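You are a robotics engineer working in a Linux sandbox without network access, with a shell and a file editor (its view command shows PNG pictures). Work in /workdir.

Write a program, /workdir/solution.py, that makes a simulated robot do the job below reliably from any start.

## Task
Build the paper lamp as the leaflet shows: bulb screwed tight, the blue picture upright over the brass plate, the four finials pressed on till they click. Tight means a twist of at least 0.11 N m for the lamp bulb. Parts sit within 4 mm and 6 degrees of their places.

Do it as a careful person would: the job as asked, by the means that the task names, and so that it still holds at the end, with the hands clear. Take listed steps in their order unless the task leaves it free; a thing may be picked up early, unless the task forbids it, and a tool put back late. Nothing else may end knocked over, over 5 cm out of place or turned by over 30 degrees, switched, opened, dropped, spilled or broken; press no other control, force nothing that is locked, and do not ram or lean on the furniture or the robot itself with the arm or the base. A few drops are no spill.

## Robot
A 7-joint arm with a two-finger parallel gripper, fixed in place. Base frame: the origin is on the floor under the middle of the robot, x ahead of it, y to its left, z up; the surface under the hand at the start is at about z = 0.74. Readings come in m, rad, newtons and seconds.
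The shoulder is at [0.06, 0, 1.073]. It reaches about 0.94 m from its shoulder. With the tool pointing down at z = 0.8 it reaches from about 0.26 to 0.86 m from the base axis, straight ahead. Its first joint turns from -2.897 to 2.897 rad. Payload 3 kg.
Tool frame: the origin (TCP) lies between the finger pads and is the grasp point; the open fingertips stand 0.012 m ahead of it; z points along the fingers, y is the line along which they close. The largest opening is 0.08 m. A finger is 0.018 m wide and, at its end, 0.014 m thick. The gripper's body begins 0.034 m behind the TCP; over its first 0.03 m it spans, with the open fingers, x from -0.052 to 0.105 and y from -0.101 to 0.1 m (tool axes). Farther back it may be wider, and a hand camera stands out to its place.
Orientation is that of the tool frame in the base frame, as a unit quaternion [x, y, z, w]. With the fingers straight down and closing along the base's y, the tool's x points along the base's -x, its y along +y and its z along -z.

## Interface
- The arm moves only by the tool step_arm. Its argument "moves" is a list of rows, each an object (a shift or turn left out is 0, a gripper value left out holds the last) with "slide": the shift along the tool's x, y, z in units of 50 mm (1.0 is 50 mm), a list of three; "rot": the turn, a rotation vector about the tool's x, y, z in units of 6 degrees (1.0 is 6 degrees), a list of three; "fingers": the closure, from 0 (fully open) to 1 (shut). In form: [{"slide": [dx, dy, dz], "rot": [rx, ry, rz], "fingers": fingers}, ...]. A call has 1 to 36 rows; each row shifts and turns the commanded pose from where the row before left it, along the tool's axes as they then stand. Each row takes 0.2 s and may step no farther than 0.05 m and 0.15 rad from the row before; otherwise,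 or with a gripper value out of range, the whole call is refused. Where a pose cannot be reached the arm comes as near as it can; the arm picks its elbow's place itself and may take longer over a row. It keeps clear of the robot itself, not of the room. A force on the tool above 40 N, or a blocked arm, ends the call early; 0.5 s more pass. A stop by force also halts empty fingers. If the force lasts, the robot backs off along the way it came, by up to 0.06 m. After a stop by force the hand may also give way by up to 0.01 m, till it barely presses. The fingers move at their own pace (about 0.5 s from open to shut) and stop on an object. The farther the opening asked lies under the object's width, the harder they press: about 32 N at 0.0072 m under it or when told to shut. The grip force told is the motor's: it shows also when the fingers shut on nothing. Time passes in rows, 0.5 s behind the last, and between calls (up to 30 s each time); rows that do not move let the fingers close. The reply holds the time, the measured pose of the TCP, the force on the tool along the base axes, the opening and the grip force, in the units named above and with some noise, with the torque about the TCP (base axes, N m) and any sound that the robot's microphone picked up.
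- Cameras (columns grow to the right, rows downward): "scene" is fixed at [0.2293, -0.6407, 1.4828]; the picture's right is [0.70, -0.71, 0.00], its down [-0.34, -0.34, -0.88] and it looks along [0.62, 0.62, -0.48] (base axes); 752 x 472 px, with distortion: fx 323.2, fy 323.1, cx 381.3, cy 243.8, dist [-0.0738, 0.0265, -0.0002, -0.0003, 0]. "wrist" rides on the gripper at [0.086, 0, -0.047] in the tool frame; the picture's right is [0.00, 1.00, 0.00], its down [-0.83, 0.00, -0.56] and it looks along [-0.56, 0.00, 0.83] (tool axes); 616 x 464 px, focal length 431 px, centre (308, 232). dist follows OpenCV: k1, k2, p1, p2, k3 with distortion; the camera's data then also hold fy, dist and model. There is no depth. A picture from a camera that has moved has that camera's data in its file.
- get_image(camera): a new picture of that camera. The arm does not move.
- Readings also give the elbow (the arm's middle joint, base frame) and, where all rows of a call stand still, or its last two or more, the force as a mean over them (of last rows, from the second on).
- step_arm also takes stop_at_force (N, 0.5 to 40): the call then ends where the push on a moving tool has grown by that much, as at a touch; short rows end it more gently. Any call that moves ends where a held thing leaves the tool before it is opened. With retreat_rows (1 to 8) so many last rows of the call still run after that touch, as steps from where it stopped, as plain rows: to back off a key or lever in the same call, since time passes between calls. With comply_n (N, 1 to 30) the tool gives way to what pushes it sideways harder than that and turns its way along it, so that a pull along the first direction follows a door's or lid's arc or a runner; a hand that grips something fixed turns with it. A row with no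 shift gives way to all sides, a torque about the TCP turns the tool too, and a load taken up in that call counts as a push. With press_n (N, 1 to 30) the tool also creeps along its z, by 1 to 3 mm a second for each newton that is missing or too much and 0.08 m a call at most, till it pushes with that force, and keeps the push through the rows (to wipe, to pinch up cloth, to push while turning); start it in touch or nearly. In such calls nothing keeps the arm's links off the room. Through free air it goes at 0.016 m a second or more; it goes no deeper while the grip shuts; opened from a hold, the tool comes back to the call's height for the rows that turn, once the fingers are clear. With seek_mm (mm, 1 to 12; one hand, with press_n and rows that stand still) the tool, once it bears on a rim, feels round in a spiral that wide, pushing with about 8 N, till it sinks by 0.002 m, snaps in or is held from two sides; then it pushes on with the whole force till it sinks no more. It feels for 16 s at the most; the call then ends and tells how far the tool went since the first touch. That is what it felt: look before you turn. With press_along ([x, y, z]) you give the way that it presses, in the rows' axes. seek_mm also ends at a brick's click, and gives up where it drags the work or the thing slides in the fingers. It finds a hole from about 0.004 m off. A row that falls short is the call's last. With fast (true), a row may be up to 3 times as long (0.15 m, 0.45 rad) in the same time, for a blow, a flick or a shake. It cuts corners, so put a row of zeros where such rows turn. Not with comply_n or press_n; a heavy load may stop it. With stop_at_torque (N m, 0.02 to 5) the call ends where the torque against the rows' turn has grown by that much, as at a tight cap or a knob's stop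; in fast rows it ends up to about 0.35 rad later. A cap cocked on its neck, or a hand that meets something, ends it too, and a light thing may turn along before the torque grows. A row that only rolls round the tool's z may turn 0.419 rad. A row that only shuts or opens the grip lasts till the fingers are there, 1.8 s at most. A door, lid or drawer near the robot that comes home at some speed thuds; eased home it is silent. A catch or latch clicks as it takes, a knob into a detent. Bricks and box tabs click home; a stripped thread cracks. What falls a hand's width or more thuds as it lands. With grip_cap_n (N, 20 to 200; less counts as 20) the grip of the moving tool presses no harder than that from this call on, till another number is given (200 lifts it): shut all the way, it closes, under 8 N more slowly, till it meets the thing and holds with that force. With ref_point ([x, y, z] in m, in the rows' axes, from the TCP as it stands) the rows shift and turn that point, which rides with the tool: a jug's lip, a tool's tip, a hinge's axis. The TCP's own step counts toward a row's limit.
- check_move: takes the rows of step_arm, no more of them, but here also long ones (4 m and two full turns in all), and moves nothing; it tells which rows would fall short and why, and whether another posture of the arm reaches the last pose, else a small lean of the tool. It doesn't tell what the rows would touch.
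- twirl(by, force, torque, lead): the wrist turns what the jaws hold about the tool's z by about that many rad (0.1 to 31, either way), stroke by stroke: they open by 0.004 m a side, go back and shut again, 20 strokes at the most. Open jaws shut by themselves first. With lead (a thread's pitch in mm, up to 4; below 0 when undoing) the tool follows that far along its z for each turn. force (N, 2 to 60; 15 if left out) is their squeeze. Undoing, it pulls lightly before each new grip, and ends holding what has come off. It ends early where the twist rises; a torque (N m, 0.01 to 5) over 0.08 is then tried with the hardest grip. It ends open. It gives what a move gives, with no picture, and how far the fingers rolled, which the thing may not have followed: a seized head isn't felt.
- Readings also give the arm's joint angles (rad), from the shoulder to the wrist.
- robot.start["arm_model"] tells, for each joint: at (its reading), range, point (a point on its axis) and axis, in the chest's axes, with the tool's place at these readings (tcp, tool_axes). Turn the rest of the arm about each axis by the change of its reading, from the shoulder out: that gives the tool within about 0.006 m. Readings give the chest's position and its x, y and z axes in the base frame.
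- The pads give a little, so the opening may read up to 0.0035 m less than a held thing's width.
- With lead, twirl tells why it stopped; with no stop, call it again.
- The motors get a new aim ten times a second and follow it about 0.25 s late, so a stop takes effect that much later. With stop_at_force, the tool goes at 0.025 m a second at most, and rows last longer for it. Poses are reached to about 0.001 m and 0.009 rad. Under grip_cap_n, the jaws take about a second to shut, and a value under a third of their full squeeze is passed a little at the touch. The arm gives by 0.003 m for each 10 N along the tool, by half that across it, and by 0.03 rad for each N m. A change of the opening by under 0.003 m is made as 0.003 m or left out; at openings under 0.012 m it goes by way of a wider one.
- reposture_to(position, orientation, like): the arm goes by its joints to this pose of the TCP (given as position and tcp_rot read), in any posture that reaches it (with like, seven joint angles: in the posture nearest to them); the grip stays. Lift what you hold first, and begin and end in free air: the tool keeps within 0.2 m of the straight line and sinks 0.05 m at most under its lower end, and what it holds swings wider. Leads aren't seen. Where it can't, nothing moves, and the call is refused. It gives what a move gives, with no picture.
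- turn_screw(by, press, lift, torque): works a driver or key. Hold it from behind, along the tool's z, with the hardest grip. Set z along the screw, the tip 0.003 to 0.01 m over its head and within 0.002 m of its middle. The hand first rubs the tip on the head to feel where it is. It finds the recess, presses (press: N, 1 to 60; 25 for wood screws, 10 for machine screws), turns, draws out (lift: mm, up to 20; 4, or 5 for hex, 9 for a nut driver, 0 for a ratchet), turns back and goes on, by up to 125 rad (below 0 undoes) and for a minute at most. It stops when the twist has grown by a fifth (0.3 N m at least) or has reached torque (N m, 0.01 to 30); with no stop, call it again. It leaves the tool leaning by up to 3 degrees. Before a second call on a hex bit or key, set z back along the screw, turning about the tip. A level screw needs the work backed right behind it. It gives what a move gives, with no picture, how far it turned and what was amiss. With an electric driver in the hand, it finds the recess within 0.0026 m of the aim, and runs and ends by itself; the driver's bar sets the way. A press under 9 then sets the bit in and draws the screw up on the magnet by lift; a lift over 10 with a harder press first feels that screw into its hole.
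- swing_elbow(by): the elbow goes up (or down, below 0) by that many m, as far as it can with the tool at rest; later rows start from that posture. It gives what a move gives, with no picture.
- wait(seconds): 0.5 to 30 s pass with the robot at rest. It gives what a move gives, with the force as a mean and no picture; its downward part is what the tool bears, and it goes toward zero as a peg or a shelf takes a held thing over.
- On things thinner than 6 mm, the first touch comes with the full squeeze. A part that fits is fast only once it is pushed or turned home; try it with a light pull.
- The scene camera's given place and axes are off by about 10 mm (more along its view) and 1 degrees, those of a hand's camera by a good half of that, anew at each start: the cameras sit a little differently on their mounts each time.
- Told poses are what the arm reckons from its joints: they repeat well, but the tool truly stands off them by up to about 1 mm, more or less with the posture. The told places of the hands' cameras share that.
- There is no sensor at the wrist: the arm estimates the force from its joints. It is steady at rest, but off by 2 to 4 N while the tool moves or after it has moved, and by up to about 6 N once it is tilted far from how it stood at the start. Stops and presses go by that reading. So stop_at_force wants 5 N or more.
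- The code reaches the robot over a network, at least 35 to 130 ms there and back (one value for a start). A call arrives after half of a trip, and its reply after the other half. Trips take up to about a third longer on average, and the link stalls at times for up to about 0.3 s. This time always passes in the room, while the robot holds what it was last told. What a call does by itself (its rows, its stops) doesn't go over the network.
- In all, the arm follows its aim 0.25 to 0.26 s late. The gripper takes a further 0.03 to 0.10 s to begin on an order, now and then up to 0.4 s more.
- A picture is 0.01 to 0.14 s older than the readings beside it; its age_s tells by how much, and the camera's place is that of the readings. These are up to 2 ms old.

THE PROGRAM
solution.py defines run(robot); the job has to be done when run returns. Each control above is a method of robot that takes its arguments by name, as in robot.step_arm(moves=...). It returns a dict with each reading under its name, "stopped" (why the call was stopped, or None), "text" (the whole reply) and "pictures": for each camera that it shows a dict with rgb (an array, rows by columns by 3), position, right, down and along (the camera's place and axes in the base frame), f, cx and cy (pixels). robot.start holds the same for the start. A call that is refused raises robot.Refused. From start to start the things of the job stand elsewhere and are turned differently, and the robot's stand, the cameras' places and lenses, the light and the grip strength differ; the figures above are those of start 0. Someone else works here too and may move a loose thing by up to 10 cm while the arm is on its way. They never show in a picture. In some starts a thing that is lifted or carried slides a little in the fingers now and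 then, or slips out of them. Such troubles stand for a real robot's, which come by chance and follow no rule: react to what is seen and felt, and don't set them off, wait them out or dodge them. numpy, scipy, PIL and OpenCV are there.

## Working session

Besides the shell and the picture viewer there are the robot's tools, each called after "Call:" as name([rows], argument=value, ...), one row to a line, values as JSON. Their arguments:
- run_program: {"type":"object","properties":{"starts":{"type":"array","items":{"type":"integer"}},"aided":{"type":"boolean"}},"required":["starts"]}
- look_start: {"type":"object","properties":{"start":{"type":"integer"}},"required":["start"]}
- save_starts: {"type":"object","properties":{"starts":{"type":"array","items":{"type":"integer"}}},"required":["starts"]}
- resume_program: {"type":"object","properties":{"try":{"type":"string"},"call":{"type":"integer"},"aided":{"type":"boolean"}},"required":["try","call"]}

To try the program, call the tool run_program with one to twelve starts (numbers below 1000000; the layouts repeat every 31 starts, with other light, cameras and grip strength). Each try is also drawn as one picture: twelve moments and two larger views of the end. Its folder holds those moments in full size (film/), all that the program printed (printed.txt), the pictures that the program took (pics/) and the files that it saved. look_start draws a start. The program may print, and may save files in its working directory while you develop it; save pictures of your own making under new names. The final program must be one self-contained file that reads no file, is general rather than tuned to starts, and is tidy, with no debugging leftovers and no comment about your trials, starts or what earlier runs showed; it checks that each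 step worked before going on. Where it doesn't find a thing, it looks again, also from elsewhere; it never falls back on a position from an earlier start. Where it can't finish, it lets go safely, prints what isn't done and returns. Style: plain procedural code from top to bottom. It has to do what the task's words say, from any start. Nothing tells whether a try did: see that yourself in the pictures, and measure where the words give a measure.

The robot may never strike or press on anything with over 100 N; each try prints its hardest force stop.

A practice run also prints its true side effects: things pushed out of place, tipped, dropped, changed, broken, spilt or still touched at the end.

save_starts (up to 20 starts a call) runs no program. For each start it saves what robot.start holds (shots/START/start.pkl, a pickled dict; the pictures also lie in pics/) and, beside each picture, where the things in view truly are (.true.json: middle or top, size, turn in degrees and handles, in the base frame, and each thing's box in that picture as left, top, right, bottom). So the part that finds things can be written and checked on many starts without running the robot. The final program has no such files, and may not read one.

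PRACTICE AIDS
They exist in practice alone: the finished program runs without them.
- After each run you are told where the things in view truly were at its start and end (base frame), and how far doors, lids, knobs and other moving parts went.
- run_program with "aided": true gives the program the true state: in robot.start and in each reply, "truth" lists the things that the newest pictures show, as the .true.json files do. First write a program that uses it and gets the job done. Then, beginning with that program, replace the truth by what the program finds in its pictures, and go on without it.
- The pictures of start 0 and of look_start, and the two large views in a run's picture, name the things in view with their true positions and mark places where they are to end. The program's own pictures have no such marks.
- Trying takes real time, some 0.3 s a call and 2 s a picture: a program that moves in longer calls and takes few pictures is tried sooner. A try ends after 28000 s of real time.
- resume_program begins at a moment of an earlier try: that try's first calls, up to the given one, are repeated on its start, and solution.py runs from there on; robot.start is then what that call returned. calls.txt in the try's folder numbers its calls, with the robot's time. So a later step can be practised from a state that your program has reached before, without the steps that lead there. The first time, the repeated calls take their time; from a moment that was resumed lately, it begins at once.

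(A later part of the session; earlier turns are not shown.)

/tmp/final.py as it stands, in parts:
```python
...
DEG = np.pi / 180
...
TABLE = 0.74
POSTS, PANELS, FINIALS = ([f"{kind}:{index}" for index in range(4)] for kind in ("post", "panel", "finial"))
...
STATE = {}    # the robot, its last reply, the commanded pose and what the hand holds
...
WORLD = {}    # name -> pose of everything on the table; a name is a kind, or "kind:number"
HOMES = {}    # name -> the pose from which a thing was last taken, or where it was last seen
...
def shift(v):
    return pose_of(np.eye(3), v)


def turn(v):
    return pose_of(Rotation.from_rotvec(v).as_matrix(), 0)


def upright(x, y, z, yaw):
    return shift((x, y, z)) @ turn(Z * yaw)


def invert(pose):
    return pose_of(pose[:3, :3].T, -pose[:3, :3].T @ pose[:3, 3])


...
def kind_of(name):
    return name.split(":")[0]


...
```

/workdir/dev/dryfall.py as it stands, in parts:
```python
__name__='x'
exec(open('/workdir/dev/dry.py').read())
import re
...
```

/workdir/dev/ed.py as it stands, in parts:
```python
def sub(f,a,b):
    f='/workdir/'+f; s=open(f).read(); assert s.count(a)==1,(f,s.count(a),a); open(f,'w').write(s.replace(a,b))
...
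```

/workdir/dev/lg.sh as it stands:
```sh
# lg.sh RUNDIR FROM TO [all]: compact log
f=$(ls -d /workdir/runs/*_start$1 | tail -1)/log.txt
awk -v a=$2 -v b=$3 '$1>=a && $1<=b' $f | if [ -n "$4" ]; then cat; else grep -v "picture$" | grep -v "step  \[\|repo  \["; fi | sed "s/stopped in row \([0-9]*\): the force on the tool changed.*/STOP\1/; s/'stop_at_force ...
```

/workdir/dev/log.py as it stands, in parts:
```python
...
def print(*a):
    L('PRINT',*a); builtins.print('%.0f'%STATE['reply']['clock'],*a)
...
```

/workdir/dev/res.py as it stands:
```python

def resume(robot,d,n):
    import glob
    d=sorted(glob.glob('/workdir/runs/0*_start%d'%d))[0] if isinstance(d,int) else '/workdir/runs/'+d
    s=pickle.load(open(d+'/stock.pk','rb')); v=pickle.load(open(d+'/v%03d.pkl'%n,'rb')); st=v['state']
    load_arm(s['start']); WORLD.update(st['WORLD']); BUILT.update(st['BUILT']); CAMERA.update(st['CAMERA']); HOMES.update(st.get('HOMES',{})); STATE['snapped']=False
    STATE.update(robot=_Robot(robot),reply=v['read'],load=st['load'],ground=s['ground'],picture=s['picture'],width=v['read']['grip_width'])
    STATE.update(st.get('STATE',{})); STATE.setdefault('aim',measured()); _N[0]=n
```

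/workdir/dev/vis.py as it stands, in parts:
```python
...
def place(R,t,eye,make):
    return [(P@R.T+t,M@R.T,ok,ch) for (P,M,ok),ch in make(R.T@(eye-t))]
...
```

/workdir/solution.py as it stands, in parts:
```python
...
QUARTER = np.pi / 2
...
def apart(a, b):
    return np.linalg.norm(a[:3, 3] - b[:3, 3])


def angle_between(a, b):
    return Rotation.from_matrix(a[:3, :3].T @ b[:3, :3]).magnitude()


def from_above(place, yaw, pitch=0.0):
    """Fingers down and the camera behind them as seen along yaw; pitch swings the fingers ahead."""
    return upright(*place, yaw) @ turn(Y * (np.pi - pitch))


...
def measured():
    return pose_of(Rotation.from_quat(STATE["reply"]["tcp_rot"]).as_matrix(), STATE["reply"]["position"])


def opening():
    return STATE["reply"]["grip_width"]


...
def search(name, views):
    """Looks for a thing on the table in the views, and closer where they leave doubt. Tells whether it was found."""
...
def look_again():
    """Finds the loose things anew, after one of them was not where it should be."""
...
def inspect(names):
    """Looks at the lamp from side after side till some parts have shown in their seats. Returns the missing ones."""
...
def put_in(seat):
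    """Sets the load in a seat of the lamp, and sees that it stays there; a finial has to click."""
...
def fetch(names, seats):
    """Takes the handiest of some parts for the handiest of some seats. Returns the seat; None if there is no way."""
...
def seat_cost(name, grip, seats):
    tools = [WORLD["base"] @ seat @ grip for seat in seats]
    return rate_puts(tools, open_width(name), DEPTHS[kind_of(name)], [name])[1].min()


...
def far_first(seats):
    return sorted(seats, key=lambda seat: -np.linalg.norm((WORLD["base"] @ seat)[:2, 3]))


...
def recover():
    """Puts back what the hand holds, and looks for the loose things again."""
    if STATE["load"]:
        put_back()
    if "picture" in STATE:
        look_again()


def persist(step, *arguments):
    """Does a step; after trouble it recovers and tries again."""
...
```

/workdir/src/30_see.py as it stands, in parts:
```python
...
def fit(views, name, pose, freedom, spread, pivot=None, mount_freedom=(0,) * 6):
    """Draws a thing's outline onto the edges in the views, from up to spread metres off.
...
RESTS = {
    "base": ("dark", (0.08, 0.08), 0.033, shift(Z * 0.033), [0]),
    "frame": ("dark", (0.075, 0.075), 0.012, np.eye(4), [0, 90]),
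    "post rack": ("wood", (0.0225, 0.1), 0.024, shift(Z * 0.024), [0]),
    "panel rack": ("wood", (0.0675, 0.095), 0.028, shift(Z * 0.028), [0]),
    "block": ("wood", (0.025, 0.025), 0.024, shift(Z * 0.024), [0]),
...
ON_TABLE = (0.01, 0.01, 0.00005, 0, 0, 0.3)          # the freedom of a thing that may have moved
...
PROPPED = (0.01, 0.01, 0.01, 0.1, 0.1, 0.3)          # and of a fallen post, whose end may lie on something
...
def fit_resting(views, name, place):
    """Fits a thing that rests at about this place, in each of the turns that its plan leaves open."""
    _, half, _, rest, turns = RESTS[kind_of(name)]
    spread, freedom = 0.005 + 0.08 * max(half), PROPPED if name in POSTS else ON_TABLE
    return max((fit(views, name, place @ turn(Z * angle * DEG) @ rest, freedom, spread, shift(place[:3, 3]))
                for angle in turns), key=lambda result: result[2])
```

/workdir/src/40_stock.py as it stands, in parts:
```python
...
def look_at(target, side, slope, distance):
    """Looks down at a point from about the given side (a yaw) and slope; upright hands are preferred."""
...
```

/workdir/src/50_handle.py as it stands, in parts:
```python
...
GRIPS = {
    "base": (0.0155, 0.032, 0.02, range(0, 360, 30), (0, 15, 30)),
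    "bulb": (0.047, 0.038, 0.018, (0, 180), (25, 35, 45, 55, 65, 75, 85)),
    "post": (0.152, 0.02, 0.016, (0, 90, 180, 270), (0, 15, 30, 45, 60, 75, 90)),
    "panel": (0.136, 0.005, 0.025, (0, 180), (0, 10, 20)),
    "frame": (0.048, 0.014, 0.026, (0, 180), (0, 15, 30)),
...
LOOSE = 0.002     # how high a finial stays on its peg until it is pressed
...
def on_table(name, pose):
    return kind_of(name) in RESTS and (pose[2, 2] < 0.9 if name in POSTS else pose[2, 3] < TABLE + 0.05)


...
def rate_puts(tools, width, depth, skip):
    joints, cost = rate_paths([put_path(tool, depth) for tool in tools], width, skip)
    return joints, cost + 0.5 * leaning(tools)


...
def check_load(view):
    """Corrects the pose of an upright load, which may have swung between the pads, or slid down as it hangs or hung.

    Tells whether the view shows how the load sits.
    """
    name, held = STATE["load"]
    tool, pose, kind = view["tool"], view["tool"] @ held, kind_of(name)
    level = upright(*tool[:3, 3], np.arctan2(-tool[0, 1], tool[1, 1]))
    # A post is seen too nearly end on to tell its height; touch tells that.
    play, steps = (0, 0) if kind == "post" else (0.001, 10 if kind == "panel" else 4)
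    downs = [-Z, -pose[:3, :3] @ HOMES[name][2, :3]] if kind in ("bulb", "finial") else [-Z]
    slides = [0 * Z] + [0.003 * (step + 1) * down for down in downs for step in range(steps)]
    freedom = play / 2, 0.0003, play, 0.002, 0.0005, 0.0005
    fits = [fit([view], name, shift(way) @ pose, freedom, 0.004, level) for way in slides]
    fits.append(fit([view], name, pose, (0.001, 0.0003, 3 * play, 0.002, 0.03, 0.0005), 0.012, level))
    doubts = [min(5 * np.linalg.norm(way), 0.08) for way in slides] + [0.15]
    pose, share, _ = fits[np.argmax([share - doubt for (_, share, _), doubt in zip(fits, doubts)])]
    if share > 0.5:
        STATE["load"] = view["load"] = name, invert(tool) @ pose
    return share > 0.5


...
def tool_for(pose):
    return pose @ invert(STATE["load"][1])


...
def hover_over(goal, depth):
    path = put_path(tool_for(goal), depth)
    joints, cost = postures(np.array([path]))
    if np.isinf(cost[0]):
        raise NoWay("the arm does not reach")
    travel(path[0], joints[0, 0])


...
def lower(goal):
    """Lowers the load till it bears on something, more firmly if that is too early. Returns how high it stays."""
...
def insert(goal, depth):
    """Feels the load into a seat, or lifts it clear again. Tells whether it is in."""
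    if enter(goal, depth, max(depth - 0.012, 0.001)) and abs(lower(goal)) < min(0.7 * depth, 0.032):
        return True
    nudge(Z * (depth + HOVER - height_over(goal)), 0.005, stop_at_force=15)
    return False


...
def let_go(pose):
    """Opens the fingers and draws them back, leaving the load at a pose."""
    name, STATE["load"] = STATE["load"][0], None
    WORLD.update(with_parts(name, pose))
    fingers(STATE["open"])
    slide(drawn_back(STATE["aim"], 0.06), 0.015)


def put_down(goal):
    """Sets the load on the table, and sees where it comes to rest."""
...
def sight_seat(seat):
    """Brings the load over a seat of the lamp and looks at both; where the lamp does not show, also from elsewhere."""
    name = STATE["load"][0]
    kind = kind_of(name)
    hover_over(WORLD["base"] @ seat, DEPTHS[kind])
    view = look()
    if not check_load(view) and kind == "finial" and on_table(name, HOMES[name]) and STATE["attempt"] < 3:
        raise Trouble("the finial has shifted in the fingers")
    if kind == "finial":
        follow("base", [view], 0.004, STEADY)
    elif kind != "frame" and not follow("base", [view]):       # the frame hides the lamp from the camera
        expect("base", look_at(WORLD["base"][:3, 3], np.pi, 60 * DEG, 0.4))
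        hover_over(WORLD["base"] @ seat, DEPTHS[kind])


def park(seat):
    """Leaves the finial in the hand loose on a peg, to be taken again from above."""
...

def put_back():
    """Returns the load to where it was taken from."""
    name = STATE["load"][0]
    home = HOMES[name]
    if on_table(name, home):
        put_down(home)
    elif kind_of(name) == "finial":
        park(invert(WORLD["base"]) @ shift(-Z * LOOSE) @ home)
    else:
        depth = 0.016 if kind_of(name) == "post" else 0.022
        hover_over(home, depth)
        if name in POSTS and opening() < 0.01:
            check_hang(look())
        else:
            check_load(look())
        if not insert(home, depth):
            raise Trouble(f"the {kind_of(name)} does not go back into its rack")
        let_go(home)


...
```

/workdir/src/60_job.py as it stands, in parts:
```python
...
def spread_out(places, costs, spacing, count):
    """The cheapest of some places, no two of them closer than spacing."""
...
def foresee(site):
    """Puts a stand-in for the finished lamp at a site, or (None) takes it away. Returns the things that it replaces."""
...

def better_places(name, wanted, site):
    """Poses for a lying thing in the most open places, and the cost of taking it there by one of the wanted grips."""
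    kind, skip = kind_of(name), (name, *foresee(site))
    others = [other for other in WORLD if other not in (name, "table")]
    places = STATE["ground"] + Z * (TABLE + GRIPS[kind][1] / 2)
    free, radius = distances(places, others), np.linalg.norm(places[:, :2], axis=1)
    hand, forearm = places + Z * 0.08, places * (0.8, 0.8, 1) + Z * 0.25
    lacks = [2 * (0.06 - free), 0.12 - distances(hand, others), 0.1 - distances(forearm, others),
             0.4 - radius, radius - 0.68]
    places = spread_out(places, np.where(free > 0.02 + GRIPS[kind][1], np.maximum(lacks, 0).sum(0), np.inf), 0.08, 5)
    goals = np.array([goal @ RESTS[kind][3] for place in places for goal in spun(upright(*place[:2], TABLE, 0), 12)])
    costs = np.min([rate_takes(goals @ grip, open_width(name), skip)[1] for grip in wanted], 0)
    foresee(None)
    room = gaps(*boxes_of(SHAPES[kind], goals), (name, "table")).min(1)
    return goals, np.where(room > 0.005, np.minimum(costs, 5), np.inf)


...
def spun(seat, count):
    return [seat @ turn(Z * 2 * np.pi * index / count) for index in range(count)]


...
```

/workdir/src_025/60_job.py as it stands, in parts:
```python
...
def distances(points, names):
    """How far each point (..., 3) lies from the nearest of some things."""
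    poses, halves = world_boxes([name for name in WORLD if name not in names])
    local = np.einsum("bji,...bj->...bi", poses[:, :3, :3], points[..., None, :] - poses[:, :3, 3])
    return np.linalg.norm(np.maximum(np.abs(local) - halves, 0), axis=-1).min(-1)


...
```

View /workdir/runs/055_start548/film.png

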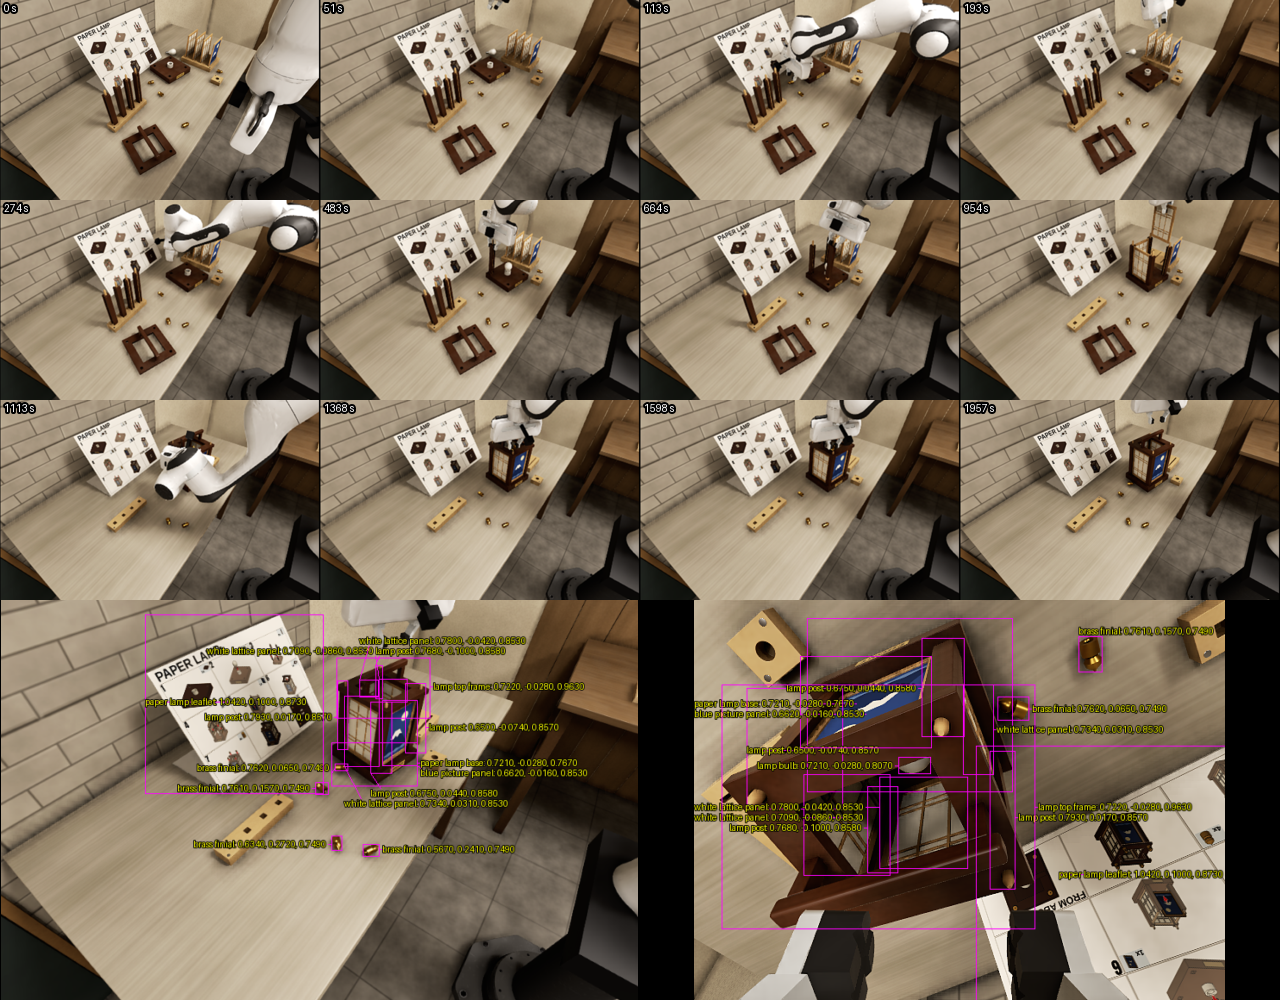

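```bash
cd /workdir/runs/055_start548; awk '$4=="get_image"{printf "%s:%s ", $1, $2} END{print ""}' calls.txt | fold -w 220; ls pics/*.png | xargs -n1 basename | sed 's/_wrist.png//' | tr '\n' ' '
```

```text
4:8.5 7:12.1 10:15.7 13:19.4 16:22.7 19:26.4 22:30.5 25:39.0 28:43.0 31:47.7 34:52.6 37:56.3 40:91.1 43:96.2 46:101.3 50:112.1 63:134.2 67:144.9 81:170.7 86:201.1 95:215.8 100:223.4 103:226.9 106:230.5 109:234.3 112:237.
3 115:240.4 118:244.4 122:251.5 127:267.2 140:289.6 143:294.0 146:297.3 149:300.9 152:304.7 155:307.6 158:310.5 161:313.8 164:321.7 168:332.0 178:345.5 189:362.3 193:366.2 202:464.9 209:473.8 220:492.9 224:498.5 233:513.
6 244:532.4 248:538.0 257:551.0 260:555.8 352:665.3 355:670.1 367:691.9 371:698.8 382:714.8 474:835.4 482:847.0 487:856.7 499:884.5 507:896.7 512:905.9 524:931.8 532:942.9 537:950.6 549:976.5 557:988.4 562:996.6 586:1037
.6 590:1044.3 598:1056.0 609:1075.9 614:1088.2 625:1104.0 639:1124.9 648:1140.4 736:1241.5 826:1351.8 913:1452.0 1000:1552.4 1087:1652.6 1174:1753.6 1261:1853.5 
000_scene.png 000 005 008 012 016 019 023 027 031 035 038 042 046 050 054 058 063 079 085 102 1058 108 1146 119 1234 124 127 131 1322 134 137 140 144 148 154 169 172 175 178 182 185 188 191 195 199 210 222 226 237 244 256 260 270 281 286 295 298 394 397 409 413 425 520 528 533 546 554 560 572 580 585 598 606 611 636 640 648 660 665 676 691 700 790 881 970 
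```

```bash
cd /workdir/runs/055_start548/pics; python3 - <<'E'
from PIL import Image, ImageDraw
ns=['298','425','665','676','691','700','790','1322']
W,H=616,464
im=Image.new('RGB',(W*3,H*3))
for i,n in enumerate(ns+['281']):
    a=Image.open(f'{n}_wrist.png').convert('RGB').resize((W,H)); ImageDraw.Draw(a).text((5,5),n,fill=(255,255,0)); im.paste(a,((i%3)*W,(i//3)*H))
im=im.resize((1500,int(1500*H/W))); im.save('/tmp/m548.png')
E
cat 700_wrist.json
```

```text
{"position": [0.8815, -0.001, 1.0513], "right": [-0.2098, -0.9777, 0.0018], "down": [-0.8081, 0.1745, 0.5626], "along": [-0.5503, 0.1166, -0.8268], "f": 431.4, "cx": 308.0, "cy": 232.0, "age_s": 0.121}
```

View /tmp/m548.png

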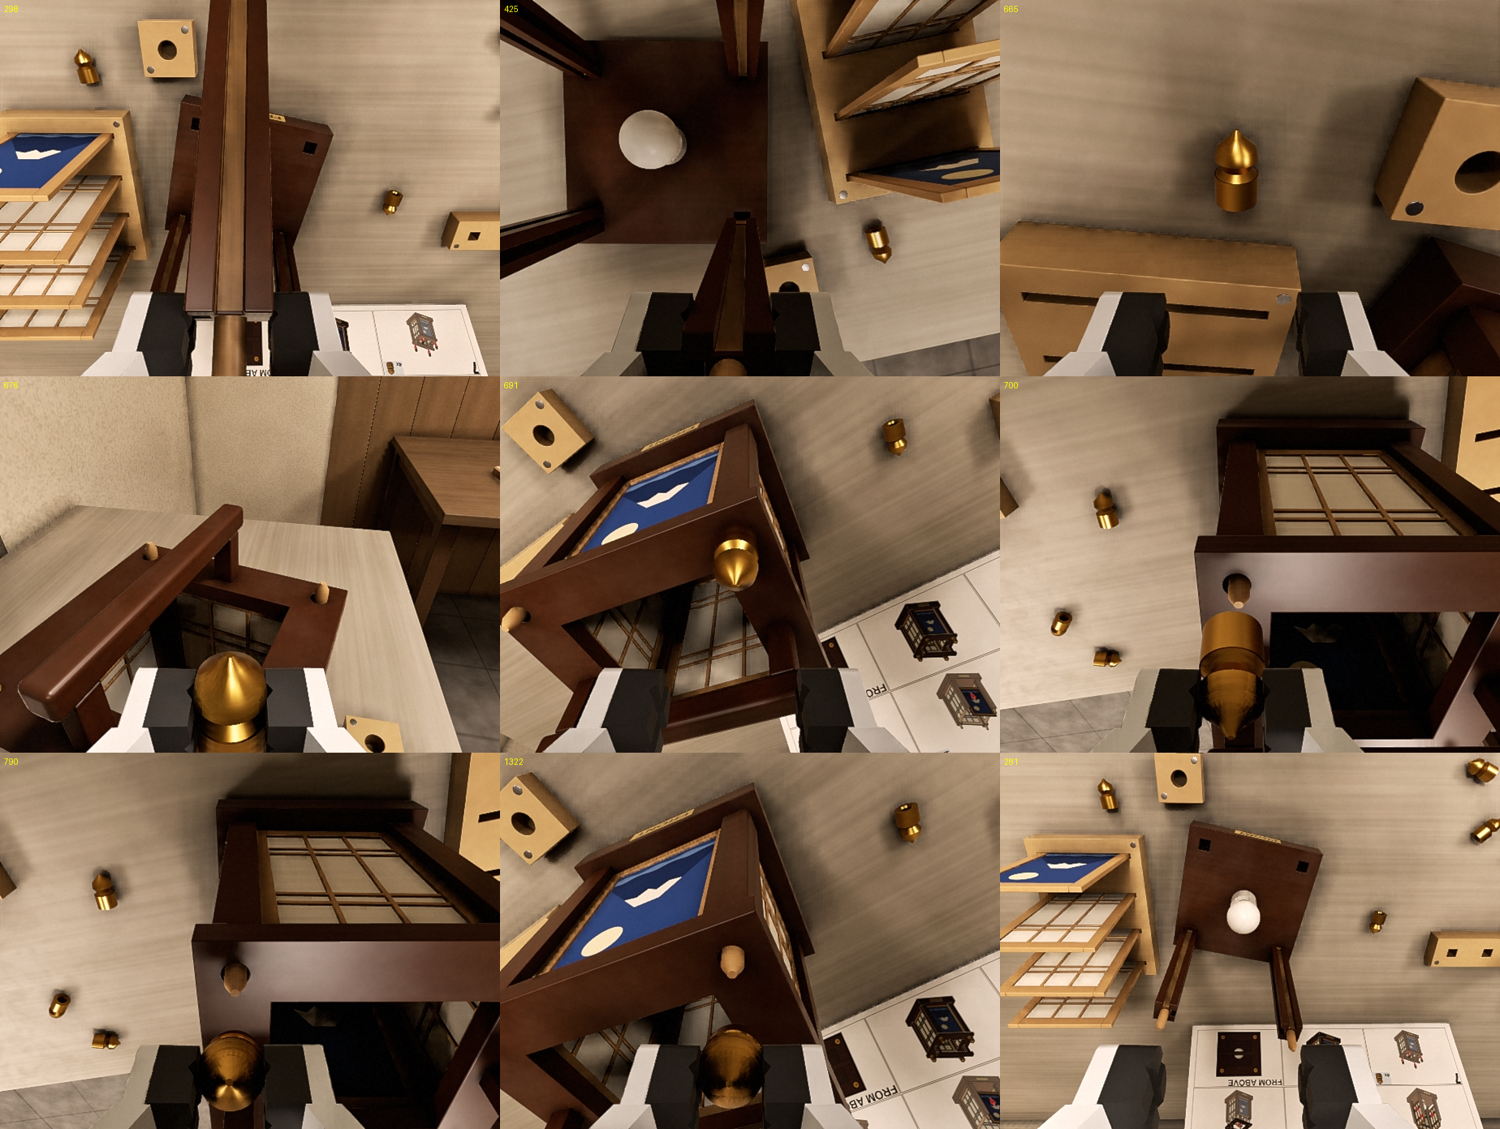

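```bash
cd /workdir; cat src/*.py dev/log.py > solution.py; python3 - <<'E'
import glob,re
rows=[]
for f in sorted(glob.glob('runs/0[2-4]*_start*/log.txt')):
    if int(f.split('/')[1][:3])<27: continue
    last=None
    for l in open(f):
        m=re.search(r'TAKE (\S+) at \[([^\]]*)\]',l)
        if m: last=(m.group(1),float(m.group(2).split()[2]))
        m=re.search(r'load (finial\S+) \[(.*?)\] change',l)
        if m and last:
            sh=[float(x) for x in re.findall(r'\(([\d.]+),',m.group(2))]
            rows.append((last[1]>900,max(sh),sh[0],f.split('/')[1]))
import numpy as np
for p in(True,False):
    v=sorted(r[1] for r in rows if r[0]==p); print(p,len(v),v[:25],np.median(v))
E
grep -n "def park" -A10 src/50_handle.py | head -5; cat dev/taps.py | head -20
```

```text
True 42 [0.76, 0.77, 0.77, 0.8, 0.8, 0.83, 0.84, 0.85, 0.85, 0.86, 0.87, 0.87, 0.88, 0.88, 0.89, 0.9, 0.9, 0.9, 0.9, 0.9, 0.9, 0.91, 0.91, 0.92, 0.94] 0.905
False 322 [0.46, 0.51, 0.53, 0.54, 0.54, 0.57, 0.59, 0.59, 0.59, 0.6, 0.6, 0.6, 0.61, 0.61, 0.61, 0.62, 0.62, 0.62, 0.63, 0.63, 0.63, 0.63, 0.63, 0.64, 0.64] 0.75
334:def park(seat):
335-    """Leaves the finial in the hand loose on a peg, to be taken again from above."""
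336-    sight_seat(seat)
337-    goal = shift(Z * LOOSE) @ WORLD["base"] @ seat
338-    if not enter(goal, DEPTHS["finial"] - LOOSE, 0.0015):
import glob,re,sys,collections
import numpy as np
res=collections.defaultdict(list)
for d in sorted(glob.glob('/workdir/runs/0[23]*_start*')):
    if int(d.split('/')[-1][:3])<int(sys.argv[1]): continue
    try: L=open(d+'/log.txt').read().split('\n')
    except: continue
    kind=None;taps=[]
    for l in L:
        m=re.search(r'TAKE (\w+)',l)
        if m: kind=m.group(1);taps=[]
        m=re.search(r"step \{'stop_at_force': 5\} \[(.*?)\] F",l)
        if m: taps.append((float(m.group(1).split()[2]),'stopped' in l))
        m=re.search(r'enter (\w+) (\S+)',l)
        if m and taps:
            h=float(m.group(2)); off=taps[-1][0]-h
            res[kind].append((d.split('/')[-1],m.group(1),[(round(z-off,1),s) for z,s in taps])); taps=[]
for k,v in res.items():
    print(k,len(v),collections.Counter(len(t) for _,_,t in v))
    if k in sys.argv[2:]:
```

Call:
run_program(starts=[548,545], aided=true)

```text
start 548: the program ran to its end; ended at 1223 s after 678 calls; force stops 0; side effects: none; picture: runs/056_start548/film.png
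truly, at the start (base frame, m): paper lamp base middle [0.83, -0.027, 0.767], turned -102.0 degrees; lamp post middle [0.8, 0.415, 0.847], turned 0.0 degrees; lamp post middle [0.8, 0.365, 0.847], turned -90.0 degrees; lamp post middle [0.8, 0.315, 0.847], turned 90.0 degrees; lamp post middle [0.8, 0.265, 0.847], turned 180.0 degrees; white lattice panel middle [0.813, -0.22, 0.825], turned -90.0 degrees; white lattice panel middle [0.763, -0.22, 0.825], turned -90.0 degrees; white lattice panel middle [0.717, -0.22, 0.825], turned -90.0 degrees; blue picture panel middle [0.663, -0.22, 0.825], turned -90.0 degrees; lamp top frame middle [0.629, 0.412, 0.769], turned 158.0 degrees; lamp bulb middle [0.926, -0.18, 0.755], turned -22.0 degrees; brass finial middle [0.851, 0.12, 0.749], turned 57.0 degrees; brass finial middle [0.761, 0.157, 0.749], turned -9.0 degrees; brass finial middle [0.567, 0.241, 0.749], turned -114.0 degrees; brass finial middle [0.598, -0.187, 0.749], turned -174.0 degrees
truly, at the end (base frame, m): paper lamp base middle [0.721, -0.028, 0.767], turned -102.0 degrees; lamp post middle [0.65, -0.074, 0.857], turned -13.0 degrees; lamp post middle [0.676, 0.044, 0.858], turned -102.0 degrees; lamp post middle [0.767, -0.099, 0.858], turned 78.0 degrees; lamp post middle [0.793, 0.018, 0.857], turned 168.0 degrees; white lattice panel middle [0.709, -0.086, 0.853], turned -12.0 degrees; white lattice panel middle [0.735, 0.031, 0.853], turned 168.0 degrees; white lattice panel middle [0.78, -0.04, 0.853], turned 78.0 degrees; blue picture panel middle [0.663, -0.015, 0.853], turned -103.0 degrees; lamp top frame middle [0.721, -0.027, 0.963], turned 78.0 degrees; lamp bulb middle [0.721, -0.028, 0.807], turned 85.0 degrees; brass finial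 middle [0.65, -0.074, 0.962], turned -143.0 degrees; brass finial middle [0.676, 0.044, 0.962], turned 100.0 degrees; brass finial middle [0.767, -0.098, 0.962], turned -98.0 degrees; brass finial middle [0.793, 0.018, 0.962], turned -55.0 degrees
208 Trouble: the bulb is not where it should be.
912 Trouble: the frame is not where it should be.
1223 The lamp is built.

start 545: the program ran to its end; ended at 886 s after 466 calls; force stops 0; side effects: none; picture: runs/056_start545/film.png
truly, at the start (base frame, m): paper lamp base middle [0.532, 0.285, 0.767], turned 166.0 degrees; lamp post middle [0.7, 0.515, 0.847], turned 0.0 degrees; lamp post middle [0.7, 0.465, 0.847], turned -90.0 degrees; lamp post middle [0.7, 0.415, 0.847], turned 90.0 degrees; lamp post middle [0.7, 0.365, 0.847], turned 180.0 degrees; white lattice panel middle [0.713, -0.12, 0.825], turned -90.0 degrees; white lattice panel middle [0.663, -0.12, 0.825], turned -90.0 degrees; white lattice panel middle [0.617, -0.12, 0.825], turned -90.0 degrees; blue picture panel middle [0.563, -0.12, 0.825], turned -90.0 degrees; lamp top frame middle [0.498, 0.554, 0.769], turned 143.0 degrees; lamp bulb middle [0.62, 0.141, 0.755], turned 157.0 degrees; brass finial middle [0.505, -0.058, 0.749], turned 168.0 degrees; brass finial middle [0.65, 0.449, 0.749], turned 157.0 degrees; brass finial middle [0.533, 0.106, 0.749], turned 45.0 degrees; brass finial middle [0.702, 0.303, 0.749], turned -10.0 degrees
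truly, at the end (base frame, m): paper lamp base middle [0.504, 0.261, 0.767], turned 174.0 degrees; lamp post middle [0.437, 0.208, 0.857], turned -7.0 degrees; lamp post middle [0.451, 0.327, 0.858], turned -97.0 degrees; lamp post middle [0.556, 0.195, 0.858], turned 84.0 degrees; lamp post middle [0.57, 0.314, 0.857], turned 174.0 degrees; white lattice panel middle [0.562, 0.253, 0.853], turned 84.0 degrees; white lattice panel middle [0.497, 0.201, 0.853], turned -7.0 degrees; white lattice panel middle [0.444, 0.268, 0.853], turned -96.0 degrees; blue picture panel middle [0.509, 0.321, 0.853], turned 174.0 degrees; lamp top frame middle [0.503, 0.262, 0.963], turned 173.0 degrees; lamp bulb middle [0.504, 0.261, 0.807], turned 101.0 degrees; brass finial middle [0.451, 0.327, 0.962], turned 128.0 degrees; brass finial middle [0.437, 0.208, 0.962], turned -85.0 degrees; brass finial middle [0.57, 0.314, 0.962], turned 129.0 degrees; brass finial middle [0.556, 0.195, 0.962], turned -17.0 degrees
886 The lamp is built.
```

```bash
cd /workdir; cp keep/final_046.py solution.py; bash dev/lg.sh 548 380 800 | grep -E "TAKE|load|follow base|enter|saf: 5" | sed 's/ F .*STOP/ STOP/' | cut -c1-175 | head -60; echo; bash dev/lg.sh 548 900 1300 | grep -E "TAKE|load|enter|follow fin|Trouble" | cut -c1-60,150-175 | head -30
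```

```text
 410.3 TAKE post:0 at [801.75 264.22 763.98] lean 15 skew 0 w 36
 427.0 load post:0 [(0.83, 392), (0.93, 440)] change [-0. 0.26 -0. ] [-0.17 -0. 0.05] e-t [ 1.51 -2.23 -0.98] dyaw -0.1 tilt 0.1 true 0
 427.0 follow base True [(1.0, 352)] e-t [ 1.46 -1.12 0.12] dyaw -0.3 tilt 0.0 true 0
 431.9 #189 step {saf: 5} [793.8 15.6 928.1] F [0. 0. 0.] g 19.8 
 437.0 enter True 2.9
 445.9 follow base True [(0.95, 960)] e-t [ 2.5 -0.77 0.12] dyaw -0.4 tilt 0.0 true 0
 445.9 TAKE post:1 at [801.8 314.22 763.98] lean 15 skew 0 w 36
 467.0 load post:1 [(0.83, 308), (0.9, 336)] change [0. 0.15 0. ] [-0.07 -0. 0.02] e-t [ 1.26 -2.39 -1.32] dyaw -0.4 tilt 0.3 true 1
 467.0 follow base True [(0.98, 558)] e-t [ 1.13 -1.41 0.12] dyaw -0.3 tilt 0.0 true 0
 471.2 #213 step {saf: 5} [ 768.5 -100.3 929.9] F [ 0. -0. 2.] g 19.8 
 476.4 enter True 5.1
 486.3 follow base True [(0.95, 1134)] e-t [ 2.42 -0.73 0.12] dyaw -0.5 tilt 0.0 true 0
 486.3 TAKE post:2 at [801.86 364.22 763.98] lean 30 skew 0 w 36
 505.7 load post:2 [(0.9, 385), (0.93, 403)] change [-0. 0.22 -0. ] [-0.08 -0. 0.05] e-t [ 1.2 -2.16 -0.85] dyaw -0.4 tilt 0.1 true 0
 505.7 follow base False [(0.0, 0)] e-t [ 2.42 -0.73 0.12] dyaw -0.5 tilt 0.0 true 0
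 510.6 follow base True [(0.99, 625)] e-t [ 2.41 -0.45 0.12] dyaw -0.5 tilt 0.0 true 0
 518.2 #241 step {saf: 5} [677.1 44.3 938.9] STOP13
 524.5 #244 step {saf: 5} [682.3 36.3 941.5] STOP32
 536.4 #250 step {saf: 5} [680.2 42.6 941.5] STOP8
 543.1 #256 step {saf: 5} [676.6 43. 929. ] F [ 1. -0. 2.] g 19.8 
 547.2 enter True 3.5
 556.7 follow base True [(0.94, 1165)] e-t [ 2.22 -0.59 0.12] dyaw -0.5 tilt 0.0 true 0
 556.7 TAKE post:3 at [801.91 414.22 763.98] lean 30 skew 0 w 36
 580.8 load post:3 [(0.32, 33), (0.71, 71)] change [-0.93 -0.01 -0.54] [ 0.01 -1.62 0. ] e-t [ 1.3 -1.08 0.64] dyaw -0.5 tilt 1.4 true 0
 580.8 follow base True [(0.99, 1177)] e-t [ 2.49 -0.67 0.13] dyaw -0.4 tilt 0.0 true 0
 585.7 #282 step {saf: 5} [653.4 -74.6 942. ] STOP15
 592.3 #285 step {saf: 5} [658.5 -71.3 941.8] STOP33
 604.4 #291 step {saf: 5} [653.6 -72.4 942.1] STOP8
 611.4 #297 step {saf: 5} [653.1 -77.4 942. ] STOP7
 618.2 #303 step {saf: 5} [655.3 -75.1 942.1] STOP9
 625.1 #309 step {saf: 5} [651.7 -74.4 941.9] STOP8
 631.9 #315 step {saf: 5} [652.6 -75.5 942. ] STOP9
 638.8 #321 step {saf: 5} [655.6 -72.4 942.1] STOP8
 646.0 #327 step {saf: 5} [650.9 -76.1 941.9] STOP8
 652.7 #333 step {saf: 5} [651.5 -72.4 941.9] STOP7
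 659.6 #339 step {saf: 5} [655.6 -76.7 942. ] STOP7
 666.3 #345 step {saf: 5} [654.2 -70.2 942. ] STOP9
 673.4 #351 step {saf: 5} [652.7 -80.4 942. ] STOP7
 680.3 #357 step {saf: 5} [657.3 -75.4 942. ] STOP8
 687.4 #363 step {saf: 5} [648.2 -73.7 929.6] F [-0. -2. 1.] g 19.8 
 691.4 enter True 3.8
 701.8 follow base True [(0.93, 1150)] e-t [ 2.35 -0.75 0.13] dyaw -0.4 tilt 0.0 true 0
 701.8 TAKE panel:1 at [ 712.77 -220.78 746.01] lean 0 skew 0 w 30
 713.2 load panel:1 [(1.0, 119), (1.0, 122), (0.73, 92), (0.7, 93), (0.65, 82), (0.59, 75), (0.6, 80), (0.57, 73), (0.58, 68), (0.58, 68), (0.62, 72), (1.0, 119)] change 
 723.2 load panel:1 [(0.98, 365), (0.98, 370), (0.9, 342), (0.89, 338), (0.87, 333), (0.84, 326), (0.83, 325), (0.82, 320), (0.81, 316), (0.83, 316), (0.82, 315), (1.0, 3
 723.2 follow base True [(0.88, 862)] e-t [ 1.71 -0.71 0.13] dyaw -0.2 tilt 0.0 true 0
 727.5 #387 step {saf: 5} [ 780.4 -47.9 1056.8] F [ 1. -0. 2.] g 4.5 
 732.7 enter True 147.3
 750.5 follow base True [(0.89, 1044)] e-t [ 2.68 -0.74 0.13] dyaw -0.4 tilt 0.0 true 0
 750.5 TAKE panel:2 at [ 762.77 -220.87 746.01] lean 0 skew 0 w 30
 762.4 load panel:2 [(0.97, 120), (0.95, 116), (0.69, 87), (0.66, 83), (0.62, 78), (0.58, 76), (0.52, 66), (0.53, 68), (0.55, 64), (0.56, 69), (0.56, 65), (0.97, 114)] ch
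 771.4 load panel:2 [(0.93, 306), (0.92, 313), (0.8, 280), (0.79, 279), (0.77, 269), (0.77, 270), (0.75, 267), (0.74, 263), (0.74, 253), (0.74, 262), (0.76, 267), (0.92, 
 771.4 follow base True [(0.88, 866)] e-t [ 2.2 -0.38 0.13] dyaw -0.7 tilt 0.0 true 0
 775.6 #412 step {saf: 5} [ 729.8 32.2 1057. ] F [ 0. -0. 1.] g 4.5 
 780.9 enter True 147.6
 797.3 follow base True [(0.9, 1143)] e-t [ 2.44 -0.44 0.14] dyaw -0.5 tilt 0.0 true 0
 797.3 TAKE panel:3 at [ 812.77 -220.96 746.01] lean 0 skew 0 w 30

 904.7 TAKE frame at [630.73 410.74 740.01] lean 0 skew 0 w 
 911.5 PRINT Trouble: the frame is not where it should be.
 937.1 follow finial:0 True [(1.0, 366)] 
 937.1 follow finial:1 True [(0.97, 313)] 
 937.1 follow finial:2 True [(0.95, 264)] 
 937.1 follow finial:3 True [(1.0, 147)] 
 944.9 TAKE frame at [687.43 430.03 740. ] lean 0 skew 0 w 4
 964.7 load frame [(0.91, 741), (0.9, 735), (0.89, 726), (0.47 -0.3 ] dyaw -0.3 t
 974.0 enter True 10.8
 984.2 TAKE finial:3 at [ 615.21 -185.94 749. ] lean 0 skew 
 997.2 follow finial:3 True [(0.9, 171)] e-t [-0.63 -1.15 -0
1013.6 load finial:3 [(0.73, 106), (0.72, 105), (0.29, 33), e [0.21 0.02 0.16] [-
1022.1 enter True 0.7
1024.6 TAKE finial:3 at [678.37 42.74 947.2 ] lean 0 skew 0 
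1035.9 follow finial:3 True [(0.57, 122)] e-t [ 2.24 -0.52 0
1050.9 load finial:3 [(0.83, 62), (0.78, 60), (0.68, 54), (0[ 0.28 -0.01 1.07] [0
1059.8 enter True 0.9
1067.1 TAKE finial:1 at [645.95 259.98 749. ] lean 0 skew 0 
1075.4 follow finial:1 True [(0.76, 142)] e-t [ 3.28 -2.68 -
1093.2 load finial:1 [(0.93, 115), (0.37, 49), (0.46, 71), (ge [-1.24 -0.03 0. ] 
1109.0 enter True 2.4
1116.2 TAKE finial:2 at [575.68 255.67 749. ] lean 0 skew 0 
1129.9 follow finial:2 True [(0.91, 171)] e-t [ 1.49 -1.33 0
1146.2 load finial:2 [(0.52, 63), (0.52, 60), (0.29, 33), (00.74 0.04 -0.21] [-0.
1155.3 enter True 1.8
1162.4 TAKE finial:0 at [747.08 158.59 749. ] lean 0 skew 0 
1182.7 follow finial:0 True [(0.89, 166)] e-t [ 2.59 -1.22 0
1200.0 load finial:0 [(0.64, 78), (0.62, 72), (0.31, 32), (0-1.12 0.02 -0.29] [-0
1209.0 enter True 3.1
```

```bash
cd /workdir; python3 - <<'E'
import glob,re,collections
import numpy as np
out=collections.defaultdict(list)
for f in sorted(glob.glob('runs/0[2-5]*_start*/log.txt')):
    if int(f.split('/')[1][:3])<27: continue
    L=open(f).read().split('\n')
    for i,l in enumerate(L):
        m=re.search(r'load (\w+)\S* \[(.*?)\] change \[(.*?)\] \[(.*?)\](.*)',l)
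        if not m: continue
        fits=[(float(a),int(b)) for a,b in re.findall(r'\(([\d.]+), (\d+)\)',m.group(2))]
        rot=np.array(m.group(4).split(),float)
        taps=0
        for k in L[i+1:i+200]:
            if 'enter' in k or 'TAKE' in k: break
            if "'stop_at_force': 5}" in k: taps+=1
        t=re.search(r'true (\d+)$',m.group(5))
        out[m.group(1)].append((f.split('/')[1],fits[0],fits[-1],round(float(rot[1]),1),taps,t.group(1) if t else '?'))
for k,v in out.items():
    s=[r for r in v if abs(r[3])>0.45]
    print(k,len(v),'swing chosen',len(s),'len0 pct',np.percentile([r[1][1] for r in v],[1,5,25,50]))
    for r in s[:22]: print('   ',*r)
v=out['post']; print('post taps',collections.Counter(r[4] for r in v))
for r in v:
    if r[4]>3 and abs(r[3])<=0.45: print('  many',*r)
E
```

```text
bulb 96 swing chosen 0 len0 pct [ 92.85  94.75 101.   104.  ]
post 385 swing chosen 4 len0 pct [ 65.68 121.2  221.   282.  ]
    027_start249 (0.64, 66) (0.83, 84) 0.6 14 0
    030_start350 (0.53, 127) (0.83, 204) -0.6 1 ?
    030_start350 (0.79, 208) (0.99, 254) -0.7 5 ?
    056_start548 (0.32, 33) (0.71, 71) -1.6 15 0
panel 549 swing chosen 0 len0 pct [ 76.  99. 134. 280.]
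frame 82 swing chosen 0 len0 pct [554.63 593.3  663.75 769.  ]
finial 374 swing chosen 0 len0 pct [43.   47.65 73.   91.5 ]
post taps Counter({1: 362, 14: 9, 5: 4, 2: 3, 6: 2, 4: 2, 9: 1, 3: 1, 15: 1})
  many 029_start311 (0.38, 42) (0.53, 57) 0.0 5 ?
  many 029_start313 (0.88, 272) (0.89, 275) -0.0 5 ?
  many 029_start332 (0.67, 68) (0.82, 77) 0.0 9 ?
  many 032_start466 (0.69, 81) (0.76, 91) 0.0 5 ?
  many 033_start483 (0.71, 281) (0.74, 288) -0.0 14 ?
  many 033_start483 (0.49, 188) (0.49, 188) 0.0 14 ?
  many 033_start483 (0.46, 190) (0.51, 213) 0.0 14 ?
  many 033_start483 (0.39, 162) (0.41, 170) 0.0 14 ?
  many 033_start483 (0.3, 122) (0.29, 127) 0.0 14 ?
  many 033_start483 (0.28, 113) (0.24, 100) 0.0 14 ?
  many 033_start483 (0.28, 114) (0.27, 116) 0.0 14 ?
  many 033_start483 (0.27, 112) (0.28, 121) 0.0 14 ?
  many 035_start497 (0.73, 68) (0.86, 83) 0.0 6 ?
  many 035_start514 (0.8, 277) (0.85, 295) -0.0 4 ?
  many 035_start518 (0.72, 64) (0.75, 65) 0.0 6 ?
  many 056_start548 (0.9, 385) (0.93, 403) -0.0 4 0
```

```bash
cd /workdir; python3 - <<'E'
import sys; sys.path.insert(0,'/workdir/dev')
from ed import *
S,D,J='src/30_see.py','src/50_handle.py','src/60_job.py'
sub(D,'''    doubts = [min(5 * np.linalg.norm(way), 0.08) for way in slides] + [0.15]
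''','''    doubts = [min(5 * np.linalg.norm(way), 0.08) for way in slides] + [0.15 + 40 / (fits[-1][2] + 1)]
''')
sub(D,'''    if not check_load(view) and kind == "finial" and on_table(name, HOMES[name]) and STATE["attempt"] < 3:''',
'''    if not check_load(view) and kind == "finial" and STATE["attempt"] < 3:''')
sub(D,'''def put_back():
    """Returns the load to where it was taken from."""
    name = STATE["load"][0]
    home = HOMES[name]
    if on_table(name, home):
        put_down(home)
    elif kind_of(name) == "finial":
        park(invert(WORLD["base"]) @ shift(-Z * LOOSE) @ home)
    else:
''','''def stand_aside():
    """Stands the finial in the hand on the table, where it topples if it has swung. Tells whether there was a way."""
    name = STATE["load"][0]
    goals = [goal for place in open_places(name) for goal in spun(upright(*place[:2], TABLE, 0), 12)]
    costs = rate_puts([tool_for(goal) for goal in goals], STATE["open"], 0, ())[1]
    if np.isinf(costs.min()):
        return False
    goal = goals[costs.argmin()]
    hover_over(goal, 0)
    lower(goal)
    let_go(goal)
    search(name, [view for side in (135, 225) for view in look_at(goal[:3, 3], side * DEG, 62 * DEG, 0.27)])
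    return True


def put_back():
    """Returns the load to where it was taken from; a finial that was upright rather goes on the table."""
    name = STATE["load"][0]
    home = HOMES[name]
    if name in FINIALS and home[2, 2] > 0.9:
        if not stand_aside():
            park(invert(WORLD["base"]) @ shift(-Z * LOOSE) @ home)
    elif on_table(name, home):
        put_down(home)
    else:
''')
sub(J,'''def better_places(name, wanted, site):
    """Poses for a lying thing in the most open places, and the cost of taking it there by one of the wanted grips."""
    kind, skip = kind_of(name), (name, *foresee(site))
    others = [other for other in WORLD if other not in (name, "table")]
    places = STATE["ground"] + Z * (TABLE + GRIPS[kind][1] / 2)
    free, radius = distances(places, others), np.linalg.norm(places[:, :2], axis=1)
    hand, forearm = places + Z * 0.08, places * (0.8, 0.8, 1) + Z * 0.25
    lacks = [2 * (0.06 - free), 0.12 - distances(hand, others), 0.1 - distances(forearm, others),
             0.4 - radius, radius - 0.68]
    places = spread_out(places, np.where(free > 0.02 + GRIPS[kind][1], np.maximum(lacks, 0).sum(0), np.inf), 0.08, 5)
    goals = np.array([goal @ RESTS[kind][3] for place in places for goal in spun(upright(*place[:2], TABLE, 0), 12)])
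''','''def open_places(name):
    """Level poses, turned every way, at the places on the table that leave most room for a small thing and the hand."""
    width, others = GRIPS[kind_of(name)][1], [other for other in WORLD if other not in (name, "table")]
    places = STATE["ground"] + Z * (TABLE + width / 2)
    free, radius = distances(places, others), np.linalg.norm(places[:, :2], axis=1)
    hand, forearm = places + Z * 0.08, places * (0.8, 0.8, 1) + Z * 0.25
    lacks = [2 * (0.06 - free), 0.12 - distances(hand, others), 0.1 - distances(forearm, others),
             0.4 - radius, radius - 0.68]
    places = spread_out(places, np.where(free > 0.02 + width, np.maximum(lacks, 0).sum(0), np.inf), 0.08, 5)
    return np.array([pose for place in places for pose in spun(upright(*place[:2], TABLE, 0), 12)])


def better_places(name, wanted, site):
    """Poses for a lying thing in the most open places, and the cost of taking it there by one of the wanted grips."""
    kind, skip = kind_of(name), (name, *foresee(site))
    goals = open_places(name) @ RESTS[kind][3]
''')
sub(D,'''    goals = [goal for place in open_places(name) for goal in spun(upright(*place[:2], TABLE, 0), 12)]
''','''    goals = open_places(name)
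''')
sub(S,'''    """Fits a thing that rests at about this place, in each of the turns that its plan leaves open."""
    _, half, _, rest, turns = RESTS[kind_of(name)]
    spread, freedom = 0.005 + 0.08 * max(half), PROPPED if name in POSTS else ON_TABLE
    return max((fit(views, name, place @ turn(Z * angle * DEG) @ rest, freedom, spread, shift(place[:3, 3]))
                for angle in turns), key=lambda result: result[2])
''','''    """Fits a thing that rests at about this place, in each turn that its plan leaves open; a finial may also stand."""
    _, half, _, rest, turns = RESTS[kind_of(name)]
    spread, freedom = 0.005 + 0.08 * max(half), PROPPED if name in POSTS else ON_TABLE
    poses = [place @ turn(Z * angle * DEG) @ rest for angle in turns] + [place] * (name in FINIALS)
    fits = [fit(views, name, pose, freedom, spread, shift(place[:3, 3])) for pose in poses]
    return max(fits, key=lambda result: result[2])
''')
E
awk 'length>120 {print FILENAME":"FNR}' src/*.py; grep -n "load finial:3" runs/056_start548/log.txt | cut -c1-40; awk '$1>=1035 && $1<=1051' runs/056_start548/log.txt | cut -c1-100; sed -n 636,652p runs/055_start548/calls.txt | tr '\n' ';'
```

```text
614:1013.6 load finial:3 [(0.73, 106), (
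641:1050.9 load finial:3 [(0.83, 62), (0
1035.9   #563 picture
1035.9 follow finial:3 True [(0.57, 122)] est-true [ 2.24 -0.52  0.2 ] dyaw 179.4 tilt est 0.0 true 
1035.9   #564 step  [678.   43.1 998.6] F [-0. -0.  2.] g 34.0 
1037.1   #565 step {'stop_at_force': 10} [677.9  43.  963.7] F [ 0. -1.  1.] g 34.0 
1039.1   #566 step  [677.9  43.  963.8] F [ 0. -1.  1.] g 17.0 
1040.1   #567 step  [ 678.3   42.9 1003.8] F [-0. -0.  1.] g 17.0 
1041.6   #568 step  [ 678.3   43.1 1040.5] F [ 1. -0. -1.] g 17.0 
1043.0   #569 repo  [ 796.6   18.1 1039.8] F [-1.  1.  0.] g 17.0 
1048.6   #570 step  [ 795.6   18.2 1004.8] F [ 0. -1. -0.] g 17.0 
1050.9   #572 picture
1050.9 load finial:3 [(0.83, 62), (0.78, 60), (0.68, 54), (0.36, 42), (0.37, 56), (0.78, 60), (0.68,
1050.9 follow base True [(0.6, 855)] est-true [ 2.8  -0.55  0.19] dyaw -0.4 tilt est 0.0 true 0
1050.9   #573 step {'stop_at_force': 8} [794.9  17.5 990.4] F [-0. -0.  0.] g 17.0 
636 1121.9 s reposture_to;637 1123.4 s reposture_to;638 1124.8 s wait;639 1124.9 s get_image;640 1126.0 s step_arm;641 1128.2 s step_arm;642 1129.3 s step_arm;643 1130.9 s step_arm;644 1132.3 s step_arm;645 1137.9 s reposture_to;646 1138.9 s step_arm;647 1140.3 s wait;648 1140.4 s get_image;649 1142.3 s step_arm;650 1143.1 s step_arm;651 1144.0 s step_arm;652 1144.8 s step_arm;
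```

```bash
cd /workdir; cat > /tmp/t.py <<'E'

def run(robot):
    resume(robot,'056_start548',572); STATE['reply']=robot.start; STATE['aim']=measured(); STATE['width']=opening(); STATE['attempt']=0
    corners=[turn(Z*side*QUARTER)@shift((-0.06,-0.06,0)) for side in range(4)]
    allseats=[s for c in corners for s in spun(shift(Z*0.172)@c,16)]
    now=measured()@STATE['load'][1]
    seat=min(allseats,key=lambda s:apart(WORLD['base']@s,now)+0.05*angle_between(WORLD['base']@s,now))
    try: put_in(seat)
    except Trouble as t:
        print(t); recover()
    L({n:(WORLD[n][:3,3]*1000,WORLD[n][2,2]) for n in FINIALS if n in WORLD})
    sideways=[from_above(Z*0.013,0,p) for p in (QUARTER,-QUARTER)]
    pegs=sorted((spun(shift(Z*0.172)@c,16) for c in far_first(corners)),key=lambda seats:-min(seat_cost('finial',g,seats) for g in sideways))
    # second test: a finial that is upright in the fingers is stood aside
    seat=fetch(FINIALS,sum(pegs[1:],[])); park(seat)
    fetch([n for n in FINIALS if not on_table(n,WORLD[n])],pegs[0]); put_back()
    L({n:(WORLD[n][:3,3]*1000,WORLD[n][2,2]) for n in FINIALS if n in WORLD}); look_again()
    L({n:(WORLD[n][:3,3]*1000,WORLD[n][2,2]) for n in FINIALS if n in WORLD})
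    for i,seats in enumerate(pegs): persist(mount_finial,seats,sum(pegs[i+1:],[]))
    print(inspect(['frame',*FINIALS]))
E
cat src/*.py dev/log.py dev/res.py /tmp/t.py > solution.py
```

```text
(no output)
```

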